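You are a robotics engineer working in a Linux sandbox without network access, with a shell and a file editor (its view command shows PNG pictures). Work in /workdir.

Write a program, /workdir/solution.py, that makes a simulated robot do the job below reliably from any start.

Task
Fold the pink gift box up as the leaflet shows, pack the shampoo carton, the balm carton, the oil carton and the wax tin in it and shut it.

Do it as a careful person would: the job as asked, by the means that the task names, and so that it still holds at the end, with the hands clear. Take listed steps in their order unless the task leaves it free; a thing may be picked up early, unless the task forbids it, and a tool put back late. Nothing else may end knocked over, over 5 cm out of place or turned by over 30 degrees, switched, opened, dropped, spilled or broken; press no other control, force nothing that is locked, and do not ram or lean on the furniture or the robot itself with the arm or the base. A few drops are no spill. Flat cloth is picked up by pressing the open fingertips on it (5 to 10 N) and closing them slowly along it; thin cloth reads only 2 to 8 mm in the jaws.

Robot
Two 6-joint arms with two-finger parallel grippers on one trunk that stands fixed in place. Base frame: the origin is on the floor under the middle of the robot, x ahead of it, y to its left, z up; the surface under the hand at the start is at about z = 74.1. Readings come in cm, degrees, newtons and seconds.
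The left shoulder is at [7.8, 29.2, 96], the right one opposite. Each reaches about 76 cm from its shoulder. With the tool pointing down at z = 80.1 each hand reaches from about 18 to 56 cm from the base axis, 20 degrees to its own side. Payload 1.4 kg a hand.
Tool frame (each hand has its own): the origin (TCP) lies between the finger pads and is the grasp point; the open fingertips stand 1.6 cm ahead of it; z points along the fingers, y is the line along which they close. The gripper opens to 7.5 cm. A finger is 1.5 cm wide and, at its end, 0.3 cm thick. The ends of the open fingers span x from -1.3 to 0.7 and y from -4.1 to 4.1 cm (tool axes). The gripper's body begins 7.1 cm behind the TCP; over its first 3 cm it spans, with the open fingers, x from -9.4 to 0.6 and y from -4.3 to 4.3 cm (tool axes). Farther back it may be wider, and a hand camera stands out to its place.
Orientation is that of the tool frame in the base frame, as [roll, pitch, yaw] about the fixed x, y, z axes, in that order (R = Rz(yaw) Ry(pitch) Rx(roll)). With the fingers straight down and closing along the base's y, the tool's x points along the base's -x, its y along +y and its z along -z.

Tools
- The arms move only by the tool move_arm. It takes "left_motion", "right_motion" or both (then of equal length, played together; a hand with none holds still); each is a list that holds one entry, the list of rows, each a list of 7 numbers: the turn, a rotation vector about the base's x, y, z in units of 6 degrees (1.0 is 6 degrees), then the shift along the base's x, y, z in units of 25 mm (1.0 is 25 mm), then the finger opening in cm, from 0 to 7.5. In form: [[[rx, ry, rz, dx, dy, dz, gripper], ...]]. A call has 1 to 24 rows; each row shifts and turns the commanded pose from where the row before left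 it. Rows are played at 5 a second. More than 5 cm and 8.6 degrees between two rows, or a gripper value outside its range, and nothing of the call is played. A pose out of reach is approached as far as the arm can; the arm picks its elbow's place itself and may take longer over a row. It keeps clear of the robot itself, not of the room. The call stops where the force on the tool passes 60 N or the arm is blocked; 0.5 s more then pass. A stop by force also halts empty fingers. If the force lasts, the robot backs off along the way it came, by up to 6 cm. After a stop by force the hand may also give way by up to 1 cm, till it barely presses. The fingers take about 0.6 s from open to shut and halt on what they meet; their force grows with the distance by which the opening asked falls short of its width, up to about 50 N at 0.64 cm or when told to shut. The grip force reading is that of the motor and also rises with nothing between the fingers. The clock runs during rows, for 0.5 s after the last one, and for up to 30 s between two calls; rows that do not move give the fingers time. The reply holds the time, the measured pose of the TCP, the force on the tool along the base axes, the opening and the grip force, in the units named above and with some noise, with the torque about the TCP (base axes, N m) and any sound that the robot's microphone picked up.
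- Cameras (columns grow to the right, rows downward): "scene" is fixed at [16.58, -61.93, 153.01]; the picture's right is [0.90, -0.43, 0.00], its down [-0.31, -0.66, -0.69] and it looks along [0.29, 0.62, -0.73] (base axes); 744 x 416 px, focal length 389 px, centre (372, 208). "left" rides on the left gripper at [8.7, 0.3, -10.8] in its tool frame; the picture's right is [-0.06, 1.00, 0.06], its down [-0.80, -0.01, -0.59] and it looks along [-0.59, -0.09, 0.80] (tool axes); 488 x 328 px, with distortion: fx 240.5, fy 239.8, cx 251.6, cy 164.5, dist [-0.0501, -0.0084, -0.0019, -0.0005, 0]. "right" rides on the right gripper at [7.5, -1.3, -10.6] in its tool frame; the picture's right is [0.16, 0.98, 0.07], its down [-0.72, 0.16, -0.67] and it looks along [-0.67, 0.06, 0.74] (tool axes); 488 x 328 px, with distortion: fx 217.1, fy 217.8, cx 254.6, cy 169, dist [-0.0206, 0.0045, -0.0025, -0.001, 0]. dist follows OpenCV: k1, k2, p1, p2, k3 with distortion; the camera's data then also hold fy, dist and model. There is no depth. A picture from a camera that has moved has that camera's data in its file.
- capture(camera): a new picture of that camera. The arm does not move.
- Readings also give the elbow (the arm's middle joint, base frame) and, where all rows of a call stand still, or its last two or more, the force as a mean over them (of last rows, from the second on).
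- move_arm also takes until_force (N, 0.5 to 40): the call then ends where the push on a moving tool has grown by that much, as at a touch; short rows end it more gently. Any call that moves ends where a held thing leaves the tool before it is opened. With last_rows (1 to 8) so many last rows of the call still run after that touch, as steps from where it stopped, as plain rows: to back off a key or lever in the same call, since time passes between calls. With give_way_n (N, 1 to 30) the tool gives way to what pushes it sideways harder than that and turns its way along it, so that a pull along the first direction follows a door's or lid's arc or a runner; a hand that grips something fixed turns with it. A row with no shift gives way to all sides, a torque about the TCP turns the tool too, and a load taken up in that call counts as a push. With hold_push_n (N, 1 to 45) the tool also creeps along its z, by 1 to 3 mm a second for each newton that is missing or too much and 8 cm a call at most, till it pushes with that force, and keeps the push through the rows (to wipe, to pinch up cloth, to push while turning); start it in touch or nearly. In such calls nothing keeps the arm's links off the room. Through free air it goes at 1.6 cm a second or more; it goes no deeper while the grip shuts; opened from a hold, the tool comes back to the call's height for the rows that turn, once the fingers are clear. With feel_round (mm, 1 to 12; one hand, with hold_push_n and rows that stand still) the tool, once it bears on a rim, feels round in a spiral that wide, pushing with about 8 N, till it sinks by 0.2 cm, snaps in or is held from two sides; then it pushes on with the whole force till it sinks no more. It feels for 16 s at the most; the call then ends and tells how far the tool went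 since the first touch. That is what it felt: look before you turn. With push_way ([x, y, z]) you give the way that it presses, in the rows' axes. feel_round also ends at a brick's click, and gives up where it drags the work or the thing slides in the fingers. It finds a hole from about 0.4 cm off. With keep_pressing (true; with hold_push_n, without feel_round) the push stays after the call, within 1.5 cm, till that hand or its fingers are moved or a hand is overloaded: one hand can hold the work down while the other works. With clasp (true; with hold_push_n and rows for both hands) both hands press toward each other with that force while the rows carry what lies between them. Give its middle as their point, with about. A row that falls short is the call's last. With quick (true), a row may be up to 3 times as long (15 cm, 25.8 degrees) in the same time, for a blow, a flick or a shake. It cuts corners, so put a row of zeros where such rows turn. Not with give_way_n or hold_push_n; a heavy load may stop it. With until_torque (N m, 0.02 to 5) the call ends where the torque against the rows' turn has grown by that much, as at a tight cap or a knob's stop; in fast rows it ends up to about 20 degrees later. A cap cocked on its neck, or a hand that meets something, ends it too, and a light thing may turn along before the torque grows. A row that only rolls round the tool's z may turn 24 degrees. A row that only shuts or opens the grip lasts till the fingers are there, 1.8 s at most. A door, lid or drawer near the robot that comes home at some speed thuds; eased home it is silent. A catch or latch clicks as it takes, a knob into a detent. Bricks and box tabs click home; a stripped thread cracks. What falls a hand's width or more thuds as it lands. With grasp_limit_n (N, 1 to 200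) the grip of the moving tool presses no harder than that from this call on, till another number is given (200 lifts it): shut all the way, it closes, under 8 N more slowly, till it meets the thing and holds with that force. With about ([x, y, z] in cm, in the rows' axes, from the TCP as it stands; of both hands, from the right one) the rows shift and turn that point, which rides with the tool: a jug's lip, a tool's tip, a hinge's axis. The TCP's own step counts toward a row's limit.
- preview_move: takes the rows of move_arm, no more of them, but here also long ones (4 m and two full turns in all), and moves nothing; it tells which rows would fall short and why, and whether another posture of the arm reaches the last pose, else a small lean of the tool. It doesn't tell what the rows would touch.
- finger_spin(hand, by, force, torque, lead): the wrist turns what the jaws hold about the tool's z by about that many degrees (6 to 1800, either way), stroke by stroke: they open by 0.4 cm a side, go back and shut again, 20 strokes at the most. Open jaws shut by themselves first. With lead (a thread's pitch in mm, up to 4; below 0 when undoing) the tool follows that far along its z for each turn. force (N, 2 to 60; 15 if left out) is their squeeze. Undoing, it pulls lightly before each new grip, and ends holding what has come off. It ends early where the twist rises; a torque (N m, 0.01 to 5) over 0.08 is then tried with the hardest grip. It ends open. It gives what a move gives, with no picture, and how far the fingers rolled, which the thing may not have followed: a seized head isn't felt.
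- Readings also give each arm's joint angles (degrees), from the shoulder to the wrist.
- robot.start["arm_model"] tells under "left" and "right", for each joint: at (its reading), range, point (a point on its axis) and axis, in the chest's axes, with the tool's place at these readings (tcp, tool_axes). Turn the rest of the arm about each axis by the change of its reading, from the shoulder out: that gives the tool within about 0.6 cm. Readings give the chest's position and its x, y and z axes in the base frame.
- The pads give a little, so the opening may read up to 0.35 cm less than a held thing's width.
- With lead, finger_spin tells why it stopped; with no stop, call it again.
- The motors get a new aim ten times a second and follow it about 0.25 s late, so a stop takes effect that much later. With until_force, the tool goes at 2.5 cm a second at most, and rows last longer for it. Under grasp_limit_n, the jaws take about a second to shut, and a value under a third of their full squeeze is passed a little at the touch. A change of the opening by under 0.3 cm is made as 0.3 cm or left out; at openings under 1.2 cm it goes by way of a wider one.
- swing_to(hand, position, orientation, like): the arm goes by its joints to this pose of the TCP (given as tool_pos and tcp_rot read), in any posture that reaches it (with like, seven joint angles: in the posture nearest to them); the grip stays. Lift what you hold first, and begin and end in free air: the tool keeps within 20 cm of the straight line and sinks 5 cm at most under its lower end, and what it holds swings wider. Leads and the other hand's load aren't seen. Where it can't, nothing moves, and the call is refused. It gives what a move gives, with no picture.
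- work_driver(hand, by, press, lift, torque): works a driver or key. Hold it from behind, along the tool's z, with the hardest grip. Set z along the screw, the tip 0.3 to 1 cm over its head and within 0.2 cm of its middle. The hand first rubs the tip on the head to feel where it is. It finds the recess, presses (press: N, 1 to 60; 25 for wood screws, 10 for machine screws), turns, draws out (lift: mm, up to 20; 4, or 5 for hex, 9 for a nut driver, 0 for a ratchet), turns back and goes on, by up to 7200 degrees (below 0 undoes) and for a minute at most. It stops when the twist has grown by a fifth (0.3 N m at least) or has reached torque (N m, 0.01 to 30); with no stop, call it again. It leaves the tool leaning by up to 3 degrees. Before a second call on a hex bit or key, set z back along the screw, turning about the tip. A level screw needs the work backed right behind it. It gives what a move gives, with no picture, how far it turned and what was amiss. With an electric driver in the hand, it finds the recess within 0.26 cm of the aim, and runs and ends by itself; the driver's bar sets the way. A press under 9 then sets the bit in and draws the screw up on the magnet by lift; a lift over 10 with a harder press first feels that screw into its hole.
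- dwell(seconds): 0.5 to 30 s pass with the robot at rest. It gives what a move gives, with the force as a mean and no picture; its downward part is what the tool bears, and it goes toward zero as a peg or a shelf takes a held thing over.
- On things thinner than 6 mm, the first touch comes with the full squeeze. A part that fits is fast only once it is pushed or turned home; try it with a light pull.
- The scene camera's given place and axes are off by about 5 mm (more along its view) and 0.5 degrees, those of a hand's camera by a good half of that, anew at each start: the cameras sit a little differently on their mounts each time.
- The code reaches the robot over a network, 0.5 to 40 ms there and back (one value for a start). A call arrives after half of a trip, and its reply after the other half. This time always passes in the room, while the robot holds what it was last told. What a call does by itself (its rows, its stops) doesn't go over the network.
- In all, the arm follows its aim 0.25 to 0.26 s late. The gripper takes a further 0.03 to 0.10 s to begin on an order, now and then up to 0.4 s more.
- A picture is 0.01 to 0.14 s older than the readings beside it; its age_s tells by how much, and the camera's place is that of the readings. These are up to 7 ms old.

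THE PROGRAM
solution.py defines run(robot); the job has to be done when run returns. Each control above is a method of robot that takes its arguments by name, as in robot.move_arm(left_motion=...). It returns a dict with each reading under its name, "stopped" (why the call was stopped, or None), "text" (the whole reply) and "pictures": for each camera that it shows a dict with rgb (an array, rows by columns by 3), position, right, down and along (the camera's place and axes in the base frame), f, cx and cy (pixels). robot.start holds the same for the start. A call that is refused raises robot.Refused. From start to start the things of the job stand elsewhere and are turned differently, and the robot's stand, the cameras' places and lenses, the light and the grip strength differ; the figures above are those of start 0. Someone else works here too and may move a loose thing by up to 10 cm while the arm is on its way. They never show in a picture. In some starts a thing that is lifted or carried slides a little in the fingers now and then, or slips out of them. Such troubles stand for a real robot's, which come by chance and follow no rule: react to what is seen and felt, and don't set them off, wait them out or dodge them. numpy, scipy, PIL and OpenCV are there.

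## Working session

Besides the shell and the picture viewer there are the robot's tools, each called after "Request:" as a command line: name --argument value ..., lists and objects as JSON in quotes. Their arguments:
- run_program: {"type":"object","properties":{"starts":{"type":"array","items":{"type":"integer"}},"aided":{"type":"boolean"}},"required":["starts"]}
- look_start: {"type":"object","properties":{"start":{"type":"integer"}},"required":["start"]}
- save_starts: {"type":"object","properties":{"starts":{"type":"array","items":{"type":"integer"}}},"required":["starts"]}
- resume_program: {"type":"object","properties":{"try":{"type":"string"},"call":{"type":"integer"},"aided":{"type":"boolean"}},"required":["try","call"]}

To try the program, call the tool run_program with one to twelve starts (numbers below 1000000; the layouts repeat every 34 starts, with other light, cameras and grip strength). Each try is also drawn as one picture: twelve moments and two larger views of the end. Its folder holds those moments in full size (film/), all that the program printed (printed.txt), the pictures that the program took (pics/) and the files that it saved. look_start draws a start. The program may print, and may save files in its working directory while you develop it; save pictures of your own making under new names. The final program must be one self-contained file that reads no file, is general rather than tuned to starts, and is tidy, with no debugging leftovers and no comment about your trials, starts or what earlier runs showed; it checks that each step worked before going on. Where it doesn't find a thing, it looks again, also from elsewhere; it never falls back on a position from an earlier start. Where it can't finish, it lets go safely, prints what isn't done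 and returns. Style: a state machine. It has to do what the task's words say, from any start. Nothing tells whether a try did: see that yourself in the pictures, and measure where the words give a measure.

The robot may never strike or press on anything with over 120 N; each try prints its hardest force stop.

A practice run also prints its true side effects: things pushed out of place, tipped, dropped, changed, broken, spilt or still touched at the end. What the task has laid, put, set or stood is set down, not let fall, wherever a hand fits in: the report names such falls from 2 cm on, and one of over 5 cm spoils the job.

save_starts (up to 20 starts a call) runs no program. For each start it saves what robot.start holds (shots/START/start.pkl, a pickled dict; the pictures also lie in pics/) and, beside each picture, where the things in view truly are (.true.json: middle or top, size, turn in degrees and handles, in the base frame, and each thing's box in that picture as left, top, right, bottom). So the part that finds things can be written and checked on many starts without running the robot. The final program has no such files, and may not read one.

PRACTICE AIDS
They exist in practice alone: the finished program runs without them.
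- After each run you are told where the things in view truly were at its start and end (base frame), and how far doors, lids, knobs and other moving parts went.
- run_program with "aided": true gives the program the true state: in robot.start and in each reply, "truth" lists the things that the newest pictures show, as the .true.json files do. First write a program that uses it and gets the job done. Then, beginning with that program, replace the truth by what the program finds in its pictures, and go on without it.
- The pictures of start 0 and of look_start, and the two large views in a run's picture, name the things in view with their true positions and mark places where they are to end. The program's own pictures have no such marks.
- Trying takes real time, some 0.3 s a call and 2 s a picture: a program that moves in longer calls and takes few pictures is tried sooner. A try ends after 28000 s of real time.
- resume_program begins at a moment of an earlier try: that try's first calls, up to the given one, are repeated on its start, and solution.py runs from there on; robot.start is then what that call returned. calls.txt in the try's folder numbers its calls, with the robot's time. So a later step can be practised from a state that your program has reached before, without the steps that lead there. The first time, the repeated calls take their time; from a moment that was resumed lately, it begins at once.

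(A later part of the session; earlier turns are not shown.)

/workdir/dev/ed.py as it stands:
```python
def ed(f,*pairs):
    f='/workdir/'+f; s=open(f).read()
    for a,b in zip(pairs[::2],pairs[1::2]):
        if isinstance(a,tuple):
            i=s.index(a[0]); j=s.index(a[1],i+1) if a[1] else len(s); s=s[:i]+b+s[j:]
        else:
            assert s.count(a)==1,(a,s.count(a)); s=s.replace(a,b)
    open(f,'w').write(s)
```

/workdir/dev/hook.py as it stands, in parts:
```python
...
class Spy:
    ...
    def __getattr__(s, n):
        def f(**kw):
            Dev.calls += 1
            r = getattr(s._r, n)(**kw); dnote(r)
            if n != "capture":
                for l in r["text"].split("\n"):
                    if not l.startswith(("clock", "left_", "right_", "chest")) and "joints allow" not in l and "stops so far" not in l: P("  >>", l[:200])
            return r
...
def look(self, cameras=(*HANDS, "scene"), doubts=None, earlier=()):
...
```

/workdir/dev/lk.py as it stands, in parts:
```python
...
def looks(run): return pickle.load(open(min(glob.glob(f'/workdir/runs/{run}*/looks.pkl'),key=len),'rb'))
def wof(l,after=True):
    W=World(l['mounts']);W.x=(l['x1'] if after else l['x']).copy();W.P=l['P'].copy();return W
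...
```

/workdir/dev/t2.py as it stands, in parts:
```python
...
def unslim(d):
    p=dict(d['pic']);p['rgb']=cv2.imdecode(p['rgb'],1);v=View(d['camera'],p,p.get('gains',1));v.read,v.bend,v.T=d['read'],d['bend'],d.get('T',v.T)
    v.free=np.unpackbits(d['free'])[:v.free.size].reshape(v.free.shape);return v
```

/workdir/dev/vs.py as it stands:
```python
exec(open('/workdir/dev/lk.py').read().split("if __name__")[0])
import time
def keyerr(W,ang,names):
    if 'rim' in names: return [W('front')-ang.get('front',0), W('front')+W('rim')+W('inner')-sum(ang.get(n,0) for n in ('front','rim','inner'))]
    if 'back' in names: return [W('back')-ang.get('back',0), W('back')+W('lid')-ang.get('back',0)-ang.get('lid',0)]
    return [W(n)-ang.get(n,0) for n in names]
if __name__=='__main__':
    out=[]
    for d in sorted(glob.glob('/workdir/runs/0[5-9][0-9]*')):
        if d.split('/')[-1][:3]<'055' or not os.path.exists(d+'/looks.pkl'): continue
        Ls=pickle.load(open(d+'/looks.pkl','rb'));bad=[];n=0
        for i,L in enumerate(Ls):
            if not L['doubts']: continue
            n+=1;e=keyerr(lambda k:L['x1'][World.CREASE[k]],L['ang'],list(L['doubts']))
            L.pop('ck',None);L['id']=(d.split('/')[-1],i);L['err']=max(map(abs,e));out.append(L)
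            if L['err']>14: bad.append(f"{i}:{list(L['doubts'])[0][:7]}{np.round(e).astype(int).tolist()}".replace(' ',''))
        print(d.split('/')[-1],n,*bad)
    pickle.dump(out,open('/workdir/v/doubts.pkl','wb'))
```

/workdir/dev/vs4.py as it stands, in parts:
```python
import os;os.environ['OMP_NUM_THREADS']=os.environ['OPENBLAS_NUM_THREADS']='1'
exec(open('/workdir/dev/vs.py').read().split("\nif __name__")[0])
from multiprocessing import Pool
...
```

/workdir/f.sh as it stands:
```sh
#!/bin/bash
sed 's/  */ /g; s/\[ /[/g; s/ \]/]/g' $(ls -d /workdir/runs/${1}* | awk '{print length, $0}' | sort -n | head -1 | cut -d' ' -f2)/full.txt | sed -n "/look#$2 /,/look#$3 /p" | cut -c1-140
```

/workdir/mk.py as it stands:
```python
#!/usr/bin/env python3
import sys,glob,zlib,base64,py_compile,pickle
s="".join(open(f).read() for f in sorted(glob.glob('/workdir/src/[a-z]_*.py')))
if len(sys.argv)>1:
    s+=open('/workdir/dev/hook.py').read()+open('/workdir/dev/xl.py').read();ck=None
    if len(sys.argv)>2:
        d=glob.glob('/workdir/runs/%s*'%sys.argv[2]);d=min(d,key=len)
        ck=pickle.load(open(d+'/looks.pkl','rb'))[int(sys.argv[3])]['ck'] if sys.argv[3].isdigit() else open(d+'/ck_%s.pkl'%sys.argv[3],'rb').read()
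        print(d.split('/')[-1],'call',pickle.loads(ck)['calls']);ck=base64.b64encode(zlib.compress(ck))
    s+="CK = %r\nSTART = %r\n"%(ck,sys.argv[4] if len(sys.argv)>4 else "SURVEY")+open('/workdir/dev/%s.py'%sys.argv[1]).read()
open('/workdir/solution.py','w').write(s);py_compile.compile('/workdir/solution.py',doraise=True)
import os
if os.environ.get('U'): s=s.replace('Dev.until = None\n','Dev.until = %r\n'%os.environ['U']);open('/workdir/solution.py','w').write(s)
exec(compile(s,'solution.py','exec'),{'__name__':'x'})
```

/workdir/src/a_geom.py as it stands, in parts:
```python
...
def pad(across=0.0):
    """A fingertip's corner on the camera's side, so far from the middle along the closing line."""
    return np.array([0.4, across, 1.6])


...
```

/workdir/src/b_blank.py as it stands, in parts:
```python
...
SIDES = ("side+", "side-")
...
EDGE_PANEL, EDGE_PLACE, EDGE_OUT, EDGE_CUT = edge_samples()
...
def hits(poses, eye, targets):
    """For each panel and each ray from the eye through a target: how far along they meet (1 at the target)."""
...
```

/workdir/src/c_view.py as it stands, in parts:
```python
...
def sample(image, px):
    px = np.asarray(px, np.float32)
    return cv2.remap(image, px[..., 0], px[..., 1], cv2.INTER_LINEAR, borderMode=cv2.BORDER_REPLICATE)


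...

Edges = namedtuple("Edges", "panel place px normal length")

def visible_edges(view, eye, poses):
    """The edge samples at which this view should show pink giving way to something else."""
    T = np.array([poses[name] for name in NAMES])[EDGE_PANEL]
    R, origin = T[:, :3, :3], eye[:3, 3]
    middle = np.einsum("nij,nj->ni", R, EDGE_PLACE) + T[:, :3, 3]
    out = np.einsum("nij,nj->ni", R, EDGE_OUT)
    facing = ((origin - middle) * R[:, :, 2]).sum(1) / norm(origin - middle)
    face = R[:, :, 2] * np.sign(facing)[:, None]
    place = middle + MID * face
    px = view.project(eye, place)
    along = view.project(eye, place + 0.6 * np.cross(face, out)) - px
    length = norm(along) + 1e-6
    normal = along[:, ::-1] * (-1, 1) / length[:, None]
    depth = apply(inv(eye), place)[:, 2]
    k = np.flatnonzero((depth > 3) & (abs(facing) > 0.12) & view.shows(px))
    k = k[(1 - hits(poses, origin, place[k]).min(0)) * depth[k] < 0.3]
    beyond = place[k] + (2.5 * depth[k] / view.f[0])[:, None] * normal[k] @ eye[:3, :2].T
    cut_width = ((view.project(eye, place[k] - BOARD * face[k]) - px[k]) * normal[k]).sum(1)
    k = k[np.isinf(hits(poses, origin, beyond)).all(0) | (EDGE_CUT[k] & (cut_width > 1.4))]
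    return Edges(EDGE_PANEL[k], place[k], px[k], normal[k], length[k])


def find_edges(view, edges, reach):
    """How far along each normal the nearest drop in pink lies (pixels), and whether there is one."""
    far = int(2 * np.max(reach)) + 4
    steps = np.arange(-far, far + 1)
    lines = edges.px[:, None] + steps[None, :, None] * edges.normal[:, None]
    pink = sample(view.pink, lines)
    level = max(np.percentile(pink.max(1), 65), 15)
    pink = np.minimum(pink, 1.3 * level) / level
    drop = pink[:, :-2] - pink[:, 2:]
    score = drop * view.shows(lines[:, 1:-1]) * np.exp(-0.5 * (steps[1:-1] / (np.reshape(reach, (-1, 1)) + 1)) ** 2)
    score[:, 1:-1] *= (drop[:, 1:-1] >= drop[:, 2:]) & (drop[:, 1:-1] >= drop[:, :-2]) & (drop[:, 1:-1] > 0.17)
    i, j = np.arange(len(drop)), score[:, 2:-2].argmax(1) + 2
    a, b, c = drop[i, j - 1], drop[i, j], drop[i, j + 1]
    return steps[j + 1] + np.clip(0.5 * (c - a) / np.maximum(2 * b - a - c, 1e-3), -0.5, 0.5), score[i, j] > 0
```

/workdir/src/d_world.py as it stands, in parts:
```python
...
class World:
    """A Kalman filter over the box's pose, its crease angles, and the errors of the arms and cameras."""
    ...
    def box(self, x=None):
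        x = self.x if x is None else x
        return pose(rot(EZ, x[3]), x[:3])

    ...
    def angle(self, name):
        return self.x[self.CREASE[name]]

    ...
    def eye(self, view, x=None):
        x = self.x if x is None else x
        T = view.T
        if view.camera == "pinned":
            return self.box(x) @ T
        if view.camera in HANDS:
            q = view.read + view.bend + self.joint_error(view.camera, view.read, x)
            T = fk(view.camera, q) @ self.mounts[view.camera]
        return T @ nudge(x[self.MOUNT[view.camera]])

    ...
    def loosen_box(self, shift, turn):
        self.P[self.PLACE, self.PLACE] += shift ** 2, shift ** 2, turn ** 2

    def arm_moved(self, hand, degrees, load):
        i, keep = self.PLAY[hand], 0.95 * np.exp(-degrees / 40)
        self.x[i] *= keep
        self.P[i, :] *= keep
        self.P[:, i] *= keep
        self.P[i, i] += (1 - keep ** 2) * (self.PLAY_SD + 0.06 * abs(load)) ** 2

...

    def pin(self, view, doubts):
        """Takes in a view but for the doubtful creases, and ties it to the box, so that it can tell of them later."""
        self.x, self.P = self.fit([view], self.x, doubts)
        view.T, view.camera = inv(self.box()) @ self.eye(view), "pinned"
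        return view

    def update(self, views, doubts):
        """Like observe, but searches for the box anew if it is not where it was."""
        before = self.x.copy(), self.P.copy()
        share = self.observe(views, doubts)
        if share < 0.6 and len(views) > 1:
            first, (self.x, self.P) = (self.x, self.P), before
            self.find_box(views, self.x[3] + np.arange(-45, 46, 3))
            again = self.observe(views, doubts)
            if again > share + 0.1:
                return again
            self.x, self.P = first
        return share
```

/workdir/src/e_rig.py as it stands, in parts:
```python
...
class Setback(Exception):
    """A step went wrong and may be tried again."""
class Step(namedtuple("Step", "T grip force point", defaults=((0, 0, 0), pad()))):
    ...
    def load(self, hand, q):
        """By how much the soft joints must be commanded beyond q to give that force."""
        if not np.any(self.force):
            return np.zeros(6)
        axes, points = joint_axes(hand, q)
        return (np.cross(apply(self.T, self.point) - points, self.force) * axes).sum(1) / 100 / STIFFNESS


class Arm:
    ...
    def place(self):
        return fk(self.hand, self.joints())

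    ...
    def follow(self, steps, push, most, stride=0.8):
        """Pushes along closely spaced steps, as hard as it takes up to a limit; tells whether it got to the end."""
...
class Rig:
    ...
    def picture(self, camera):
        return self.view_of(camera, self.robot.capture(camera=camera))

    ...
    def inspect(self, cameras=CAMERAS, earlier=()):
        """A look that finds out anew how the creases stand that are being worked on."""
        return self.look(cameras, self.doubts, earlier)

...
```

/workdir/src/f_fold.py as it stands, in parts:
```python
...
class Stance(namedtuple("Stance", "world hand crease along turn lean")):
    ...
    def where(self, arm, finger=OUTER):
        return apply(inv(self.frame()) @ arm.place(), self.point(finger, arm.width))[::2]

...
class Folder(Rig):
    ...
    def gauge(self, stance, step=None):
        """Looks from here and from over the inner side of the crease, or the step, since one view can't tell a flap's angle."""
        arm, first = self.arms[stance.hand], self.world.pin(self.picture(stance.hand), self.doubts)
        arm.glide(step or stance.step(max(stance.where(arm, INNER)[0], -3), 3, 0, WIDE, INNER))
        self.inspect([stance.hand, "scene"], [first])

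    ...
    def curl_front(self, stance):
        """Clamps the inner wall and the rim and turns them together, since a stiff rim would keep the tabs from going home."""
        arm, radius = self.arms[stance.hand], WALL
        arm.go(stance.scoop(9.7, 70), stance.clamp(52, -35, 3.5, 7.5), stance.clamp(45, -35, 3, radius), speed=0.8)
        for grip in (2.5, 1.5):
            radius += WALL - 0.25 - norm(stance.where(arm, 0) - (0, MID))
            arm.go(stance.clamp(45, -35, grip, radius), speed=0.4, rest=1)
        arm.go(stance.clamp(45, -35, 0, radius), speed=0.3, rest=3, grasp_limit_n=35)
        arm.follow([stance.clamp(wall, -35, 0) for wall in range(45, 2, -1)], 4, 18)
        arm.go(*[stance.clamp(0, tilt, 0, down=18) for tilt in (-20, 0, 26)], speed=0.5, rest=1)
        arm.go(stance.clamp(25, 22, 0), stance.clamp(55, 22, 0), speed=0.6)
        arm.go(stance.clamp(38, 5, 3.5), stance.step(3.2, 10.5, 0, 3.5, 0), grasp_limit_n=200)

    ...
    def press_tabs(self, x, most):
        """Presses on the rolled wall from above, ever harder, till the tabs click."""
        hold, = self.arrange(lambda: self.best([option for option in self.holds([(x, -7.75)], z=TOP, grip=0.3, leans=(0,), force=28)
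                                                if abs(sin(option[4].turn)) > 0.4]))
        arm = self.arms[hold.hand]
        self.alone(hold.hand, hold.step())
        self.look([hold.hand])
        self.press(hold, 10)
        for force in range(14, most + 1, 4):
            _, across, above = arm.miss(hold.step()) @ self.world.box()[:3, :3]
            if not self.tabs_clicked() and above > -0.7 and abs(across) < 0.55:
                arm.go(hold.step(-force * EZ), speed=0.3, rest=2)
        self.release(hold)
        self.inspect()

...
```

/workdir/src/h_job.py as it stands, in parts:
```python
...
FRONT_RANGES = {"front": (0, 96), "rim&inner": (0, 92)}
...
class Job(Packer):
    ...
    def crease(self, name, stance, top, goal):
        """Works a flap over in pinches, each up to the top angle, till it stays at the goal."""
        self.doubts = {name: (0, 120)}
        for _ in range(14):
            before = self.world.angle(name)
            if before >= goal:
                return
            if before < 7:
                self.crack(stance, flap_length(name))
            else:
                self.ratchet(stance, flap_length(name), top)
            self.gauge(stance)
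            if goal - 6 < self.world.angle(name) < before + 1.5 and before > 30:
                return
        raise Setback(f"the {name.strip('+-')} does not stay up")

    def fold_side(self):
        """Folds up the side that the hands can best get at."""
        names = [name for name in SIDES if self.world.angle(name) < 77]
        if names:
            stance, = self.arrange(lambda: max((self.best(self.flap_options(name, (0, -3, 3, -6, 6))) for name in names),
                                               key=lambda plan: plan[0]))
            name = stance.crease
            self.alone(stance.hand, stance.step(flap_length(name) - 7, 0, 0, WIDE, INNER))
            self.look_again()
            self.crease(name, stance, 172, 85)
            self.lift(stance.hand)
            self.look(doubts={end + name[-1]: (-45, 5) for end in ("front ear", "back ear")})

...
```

```bash
cd /workdir && cat > /tmp/e.py <<'EOF'
exec(open('dev/ed.py').read())
ed('src/c_view.py',
'"panel place px normal length"', '"panel place px normal length scored"',
'''at which this view should show pink giving way to something else."""''', '''at which this view should show pink giving way to something else, or a scored line."""''',
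('    k = k[np.isinf(hits', '\n\ndef find_edges'), '''    past = hits(poses, origin, beyond).min(0)
    scored = ~EDGE_CUT[k] & (facing[k] > 0.3) & (abs(1 - past) * depth[k] < 0.6) & (view.camera != "scene") & LINES
    shown = np.isinf(past) | scored | (EDGE_CUT[k] & (cut_width > 1.4))
    k = k[shown]
    return Edges(EDGE_PANEL[k], place[k], px[k], normal[k], length[k] * np.where(scored[shown], 0.5, 1), scored[shown])
''',
'nearest drop in pink lies', 'nearest drop in pink, or dark line, lies',
'''    score = drop * view''', '''    shade = np.pad(np.log(sample(view.bright, lines) + 10), ((0, 0), (2, 2)), "edge")
    groove = np.minimum(shade[:, :-6], shade[:, 6:]) - shade[:, 3:-3]
    drop[edges.scored] = 0.5 * np.tanh(10 * groove[edges.scored])
    score = drop * view''',
'Edges = namedtuple', 'LINES = True\nEdges = namedtuple')
EOF
python3 /tmp/e.py; head -5 dev/t2.py; cat > dev/ve.py <<'EOF'
exec(open('/workdir/dev/vs.py').read().split("\nif __name__")[0].replace('split("if __name__")','split("\\nif __name__")'))
from multiprocessing import Pool
def kind(L):
    n=list(L['doubts'])[0].strip('+-');return 'ear' if 'ear' in n else n
def one(L):
    W=wof(L,False);views=[unslim(v) for v in L['views']];d=dict(L['doubts'])
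    if views[0].camera=='pinned':
        views[0].camera=views[1].camera
        if 'r' in MODE and len(d)==1: d={k:(0,100) for k in d}
        if 'u' not in MODE: W.loosen_box(.3,1);W.pin(views[0],d);W.arm_moved(views[1].camera,26,np.zeros(6))
    W.update(views,d)
    return keyerr(W.angle,L['ang'],"&".join(d).split("&"))
if __name__=='__main__':
    if sys.argv[1]=='make':
        out=[]
        for d in sorted(sum([glob.glob(f'/workdir/runs/{r}*') for r in sys.argv[2:]],[])):
            for i,L in enumerate(pickle.load(open(d+'/looks.pkl','rb'))):
                if not L['doubts']: continue
                L.pop('ck',None);L['id']=(d.split('/')[-1],i);L['err']=max(map(abs,keyerr(lambda k:L['x1'][World.CREASE[k]],L['ang'],"&".join(L['doubts']).split("&"))))
                if L['err']>5.5 or i%4==0: out.append(L)
        pickle.dump(out,open('/workdir/v/doubts.pkl','wb'));print(len(out));sys.exit()
    MODE=sys.argv[1];LINES='l' in MODE;D=[L for L in pickle.load(open('/workdir/v/doubts.pkl','rb')) if len(sys.argv)<3 or kind(L) in sys.argv[2:]]
    E=Pool(2).map(one,D);M=np.array([max(map(abs,e)) for e in E]);K=np.array([kind(L) for L in D])
    print(MODE,*[f"{k}({(K==k).sum()}) {np.median(M[K==k]):.1f}/{(M[K==k]>5.5).sum()}/{(M[K==k]>12).sum()}" for k in sorted(set(K))])
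    if 'v' in MODE: print(*[f"{L['id'][0][1:3]}.{L['id'][0][9:]}#{L['id'][1]}{kind(L)}{np.round(e).astype(int).tolist()}".replace(' ','') for L,e,m in zip(D,E,M) if m>10])
EOF
./mk.py; export OMP_NUM_THREADS=1 OPENBLAS_NUM_THREADS=1; python3 dev/ve.py make 072 079; time python3 dev/ve.py - ; python3 dev/ve.py l; python3 dev/ve.py lu side wing flap front
```

```text
import sys,json,pickle,glob,time,os
sys.path.insert(0,'/workdir/dev')
from mont import mont,lab
for _f in sorted(glob.glob('/workdir/src/[a-z]_*.py')): exec(compile(open(_f).read(),_f,'exec'))
np.set_printoptions(precision=2,suppress=True,linewidth=200)
260multiprocessing.pool.RemoteTraceback: 
"""
Traceback (most recent call last):
  File "/workdir/dev/ve.py", line 11, in one
    W.update(views,d)
    ~~~~~~~~^^^^^^^^^
  File "/workdir/src/d_world.py", line 268, in update
    share = self.observe(views, doubts)
  File "/workdir/src/d_world.py", line 248, in observe
    for guess in self.scan(views, best[0], doubts):
                 ~~~~~~~~~^^^^^^^^^^^^^^^^^^^^^^^^
  File "/workdir/src/d_world.py", line 234, in scan
    grid = np.array(list(itertools.product(*[np.arange(low, high + 1, 2 + len(doubts)) for low, high in doubts.values()])))
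                                                                                           ^^^^^^^^^
ValueError: too many values to unpack (expected 2)
"""

The above exception was the direct cause of the following exception:

Traceback (most recent call last):
  File "/workdir/dev/ve.py", line 23, in <module>
    E=Pool(2).map(one,D);M=np.array([max(map(abs,e)) for e in E]);K=np.array([kind(L) for L in D])
ValueError: too many values to unpack (expected 2)

real	3m7.583s
user	5m48.789s
sys	0m0.634s
multiprocessing.pool.RemoteTraceback: 
"""
Traceback (most recent call last):
  File "/workdir/dev/ve.py", line 11, in one
    W.update(views,d)
    ~~~~~~~~^^^^^^^^^
  File "/workdir/src/d_world.py", line 268, in update
    share = self.observe(views, doubts)
  File "/workdir/src/d_world.py", line 248, in observe
    for guess in self.scan(views, best[0], doubts):
                 ~~~~~~~~~^^^^^^^^^^^^^^^^^^^^^^^^
  File "/workdir/src/d_world.py", line 234, in scan
    grid = np.array(list(itertools.product(*[np.arange(low, high + 1, 2 + len(doubts)) for low, high in doubts.values()])))
                                                                                           ^^^^^^^^^
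ValueError: too many values to unpack (expected 2)
"""

The above exception was the direct cause of the following exception:

Traceback (most recent call last):
  File "/workdir/dev/ve.py", line 23, in <module>
    E=Pool(2).map(one,D);M=np.array([max(map(abs,e)) for e in E]);K=np.array([kind(L) for L in D])
ValueError: too many values to unpack (expected 2)
multiprocessing.pool.RemoteTraceback: 
"""
Traceback (most recent call last):
  File "/workdir/dev/ve.py", line 11, in one
    W.update(views,d)
    ~~~~~~~~^^^^^^^^^
  File "/workdir/src/d_world.py", line 268, in update
    share = self.observe(views, doubts)
  File "/workdir/src/d_world.py", line 248, in observe
    for guess in self.scan(views, best[0], doubts):
                 ~~~~~~~~~^^^^^^^^^^^^^^^^^^^^^^^^
  File "/workdir/src/d_world.py", line 234, in scan
    grid = np.array(list(itertools.product(*[np.arange(low, high + 1, 2 + len(doubts)) for low, high in doubts.values()])))
                                                                                           ^^^^^^^^^
ValueError: too many values to unpack (expected 2)
"""

The above exception was the direct cause of the following exception:

Traceback (most recent call last):
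  File "/workdir/dev/ve.py", line 23, in <module>
    E=Pool(2).map(one,D);M=np.array([max(map(abs,e)) for e in E]);K=np.array([kind(L) for L in D])
ValueError: too many values to unpack (expected 2)
```

```bash
cd /workdir && cat > /tmp/e.py <<'EOF'
exec(open('dev/ed.py').read())
ed('dev/ve.py', "                L.pop('ck',None)", """                if '072' in d:
                    q=L['doubts'];L['doubts']=FRONT_RANGES if 'rim' in q else {k:(min(v),min(max(v),102 if 'ear' in k else 120)) for k,v in q.items()}
                L.pop('ck',None)""")
EOF
python3 /tmp/e.py; export OMP_NUM_THREADS=1 OPENBLAS_NUM_THREADS=1; python3 dev/ve.py make 072 079; (python3 dev/ve.py - ; python3 dev/ve.py l) 2>&1 | tail -4
```

```text
260
Still running in the background as job /tmp/bash_jobs.1000/246016a09bc6 (pid 11782).
```

```bash
cd /workdir && export OMP_NUM_THREADS=1 OPENBLAS_NUM_THREADS=1; (python3 dev/ve.py u side wing flap front; python3 dev/ve.py luv side wing flap front) 2>&1 | tail -4
```

```text
u flap(13) 2.4/4/3 front(54) 4.6/25/12 side(88) 1.6/7/1 wing(14) 0.6/0/0
luv flap(13) 2.1/4/3 front(54) 4.2/22/13 side(88) 1.2/7/2 wing(14) 1.2/1/0
72.11#54front[11,-11] 72.11#58front[-3,165] 72.11#61front[-3,165] 72.11#64front[-3,164] 72.3#66front[-2,-23] 72.7#64front[-1,-28] 72.7#66front[-2,-29] 72.7#111flap[-14] 79.0#75front[-13,1] 79.0#79front[-11,1] 79.10#64front[-4,10] 79.10#72front[-1,-27] 79.10#79flap[88] 79.11#50front[-2,-18] 79.12#48front[0,-44] 79.4#53front[1,-23] 79.4#102flap[-18] 79.8#12side[-23] 79.8#14side[-25] 79.8#63front[0,-26] 79.9#61front[-1,-29]
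```

```bash
cd /workdir; cat /tmp/bash_jobs.1000/246016a09bc6/stdout; cat /tmp/bash_jobs.1000/246016a09bc6/rc
```

```text
260
- back(34) 2.9/8/3 ear(56) 1.9/12/4 flap(13) 1.1/4/3 front(54) 4.5/25/12 lid(1) 1.7/0/0 side(88) 1.6/23/6 wing(14) 2.0/1/0
l back(34) 1.5/8/2 ear(56) 1.9/13/4 flap(13) 1.8/4/3 front(54) 4.2/22/13 lid(1) 0.0/0/0 side(88) 1.9/11/3 wing(14) 1.5/0/0
0
```

```bash
cd /workdir && cat > /tmp/e.py <<'EOF'
exec(open('dev/ed.py').read())
ed('src/c_view.py', 'LINES = True\n', '', ' & LINES', '')
ed('src/d_world.py',
'''        if view.camera == "pinned":
            return self.box(x) @ T
''', '',
'''        if view.camera == "pinned":
            J[:, 3] = 0
            return J
''', '',
('    def pin(', '    def update('), '')
ed('src/f_fold.py', 'self.world.pin(self.picture(stance.hand), self.doubts)', 'self.picture(stance.hand)',
'''rest=3, grasp_limit_n=35)
        arm.follow(''', '''rest=3, grasp_limit_n=35)
        if not 0.13 < arm.width < 0.9:
            raise Setback("the front wall did not come up")
        arm.follow(''')
ed('src/h_job.py',
'''        self.doubts = {name: (0, 120)}
        for _ in range(14):
            before = self.world.angle(name)
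''', '''        self.doubts = {name: (0, 102)}
        for _ in range(14):
            before = self.world.angle(name)
            if name in SIDES and before > 50:
                self.doubts = {name: (32, 96), f"front ear{name[-1]}&back ear{name[-1]}": (-44, 0)}
''',
'''            self.look(doubts={end + name[-1]: (-45, 5) for end in ("front ear", "back ear")})''', '''            self.inspect()''')
ed('dev/ve.py', "        if 'u' not in MODE: W.loosen_box(.3,1);W.pin(views[0],d);W.arm_moved(views[1].camera,26,np.zeros(6))\n", """        n=list(d)[0]
        if n in SIDES and W.angle(n)>50: d={n: (32, 96), f"front ear{n[-1]}&back ear{n[-1]}": (-44, 0)}
""")
EOF
python3 /tmp/e.py; export OMP_NUM_THREADS=1 OPENBLAS_NUM_THREADS=1; python3 dev/ve.py v side 2>&1 | tail -3; ./f.sh 079_start1 12 15 | cut -c1-110 | tail -32; echo; ./f.sh 079_start10 77 79 | cut -c1-110
```

```text
v side(88) 1.3/6/1
79.0#36side[-1,-1,-32]
 r [-7. -3. 0.8] m [-0.1 -0. -0.3] F [1 0 1] g7.5/0 
 r [-7. -3.1 0.8] m [-0.1 -0.1 -0.3] F [0 0 0] g7.5/0 
 r [-6.5 -3. 1.] m [0.4 0. 0.7] F [-2 -2 -3] g7.5/0 
 r [-6.8 -3.1 0.2] m [0. -0.1 -0.1] F [-9 -2 -25] g7.4/0 
 r [-6.9 -3.2 0.1] m [-0. -0.2 -0.2] F [-3 -1 -26] g7.4/0 
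 r [-7. -3.2 0.] m [-0.2 -0.2 -0.2] F [-1 0 -25] g6.7/3 box=60.2,-8.1,-4,t0
 r [-5.6 -2.9 0.1] m [2.7 0.1 -0.2] F [0 -1 -39] g5.4/8 s-=53 box=62.0,-8.1,-3,t0
 r [-5.5 -2.9 0.1] m [2.8 0.1 -0.2] F [-1 -1 -39] g6.3/0 s-=26
 r [-7.4 -2.7 0.6] m [-1.5 0.3 -1.9] F [-1 2 -26] g7.4/0 box=60.2,-7.7,-3,t0
 r [-7.4 -2.7 3.] m [-0.1 0.3 -0.] F [-1 1 0] g7.5/0 box=58.2,-7.9,-4,t0
 look#14 c133 rs 0.84 [-0.4 0. -0.1 -0.1] s-:21/26
 ratchet right side- 3 -90 26 4.7 172
 r [-6.2 -2.8 1.6] m [0.5 0.2 0.5] F [0 1 -2] g7.5/0 s-=12
 r [-6.2 -2.7 1.6] m [0.5 0.3 0.5] F [-1 0 -1] g7.5/0 box=58.0,-8.0,-4,t2
 r [-6.4 -2.8 1.6] m [0.2 0.2 0.5] F [-1 -1 -1] g7.5/0 box=57.7,-8.2,-5,t2
 r [-7.4 -3. 0.] m [-0.7 -0. -0.3] F [-5 -2 -25] g7.4/0 s-=0 box=57.2,-8.5,-5,t0
 r [-7.4 -3.1 -0.] m [-0.8 -0.1 -0.3] F [-2 0 -25] g6.5/6 
 r [-6.9 -3.1 0.3] m [-0.3 -0.1 0.] F [0 1 -25] g4.7/0 s-=11
 r [-6.8 -2.5 -0.1] m [-0.2 0.5 -0.4] F [4 6 -49] g3.0/0 
 >> stopped in row 13 (right hand): the force on the tool passed its limit at 65 N (the readings are from afte
 r [-8.5 -1.1 0.9] m [-1.6 1.9 0.5] F [4 2 -4] g2.5/0 box=55.7,-7.3,-7,t0
SETBACK the right arm was stopped play ['fold_side', 'crease', 'f']
 cpu 11
== recover
 l [-29.1 41.3 17.4] m [-0.1 0. -0.] F [0 0 0] g3.0/0 
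 r [-9. -0.6 1.1] m [0.3 0.5 -0.3] F [-4 1 -10] g2.2/0 box=55.5,-7.0,-8,t0
 l [-29.3 41.2 17.4] m [-0.2 -0.1 0.1] F [0 0 0] g6.5/0 
 r [-9.2 0.4 1.9] m [-0.2 1. 0.8] F [3 2 -15] g5.6/0 box=56.9,-6.0,-7,t0
 l [-29.4 41.4 17.5] m [-0.1 0.1 0.1] F [1 0 0] g6.5/0 
 r [-10.7 -0.6 4.4] m [-1.6 -1. -3.1] F [-3 0 1] g5.7/0 box=56.7,-6.4,-7,t0
 r [-24.2 -30. 17.2] m [-0.1 -0.1 -0.2] F [-2 0 1] g5.7/0 
 look#15 c152 lrs 0.89 [-0.4 -0. -0.1 0.3] s-:11/11

 look#77 c683 lrs 0.79 [0.3 -0.1 -0. -0.5] back:37/41 lid:31/26
 l [-0. 32. 10.2] m [-0. 0. -0.1] F [0 0 -1] g0.2/0 
 r [-3.3 -2.6 0.3] m [-0. -0. -0.1] F [-2 -1 1] g3.0/0 
 r [-3.2 -2.7 7.7] m [0.1 -0.1 0.1] F [0 1 0] g3.0/0 
CK raise_back c686 t=972 inner=94 rim=85 fe-=90 front=89 s-=89 be-=92 fe+=90 back=41 s+=89 lid=26 be+=92 flap=
 cpu 9
== fold_tucks
 l [-4.9 41.8 17.4] m [-0. -0. -0.] F [0 0 1] g0.2/0 
 r [-0.1 -3.2 7.4] m [-0.1 -0.2 -0.1] F [0 0 1] g5.8/0 
 l [1.9 18.1 18.] m [-0.1 -0. 0.2] F [2 -2 0] g7.5/0 lid=31 flap=16
 look#78 c692 lrs 0.60 [0.4 -0.1 -0. -0.6] 
 press right [0.0, -3.0, 0.3] 90 20 6.0 12
 r [-0.1 -3. 1.3] m [-0.1 -0. 0.1] F [0 0 0] g5.8/0 
 r [-0. -3. 0.5] m [-0. -0. 0.2] F [1 0 -15] g5.8/0 
 bear_down left flap -2 -90 4
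 l [2. 24.9 2.4] m [-0. -0.1 -0.1] F [-2 1 1] g7.5/0 lid=26
 ratchet left flap -2 -90 4 3.8 102
 l [2.1 24.9 1.2] m [0.1 -0. 0.1] F [0 0 0] g7.5/0 
 l [2. 25. 0.1] m [-0. 0.1 -0.2] F [1 6 -26] g7.4/0 
 l [2. 25.4 0.1] m [-0. 0.5 -0.2] F [1 2 -25] g7.2/7 
 l [1.9 24.5 0.1] m [-0.1 -0.4 -0.2] F [1 -1 -24] g5.5/0 
 >> the left forearm leant on something, up to 7 N
 l [1.9 24.5 0.] m [-0.1 -0.4 -0.2] F [3 -3 -19] g3.7/0 back=8 lid=76
 >> the left forearm leant on something, up to 16 N
 l [2.1 24.9 0.5] m [0.1 -0.3 0.] F [6 -10 -14] g2.9/0 back=0 lid=92
 >> the left forearm leant on something, up to 14 N
 l [2.1 24.6 0.3] m [0.1 -0.3 0.] F [2 -2 -21] g3.5/0 back=5 lid=85
 l [2.2 24.7 0.2] m [0.2 -0.2 -0.1] F [-1 2 -22] g7.4/0 back=21 lid=49
 l [1.9 25.2 2.5] m [-0.1 0. -0.] F [1 0 0] g7.5/0 back=24
 l [2. 25.9 3.] m [-0. 0. -0.] F [-1 0 1] g7.5/0 back=18 lid=43
 look#79 c708 ls 0.26 [0.5 -0.2 -0. -3.2] back:6/18 lid:1/43 flap:100/16
```

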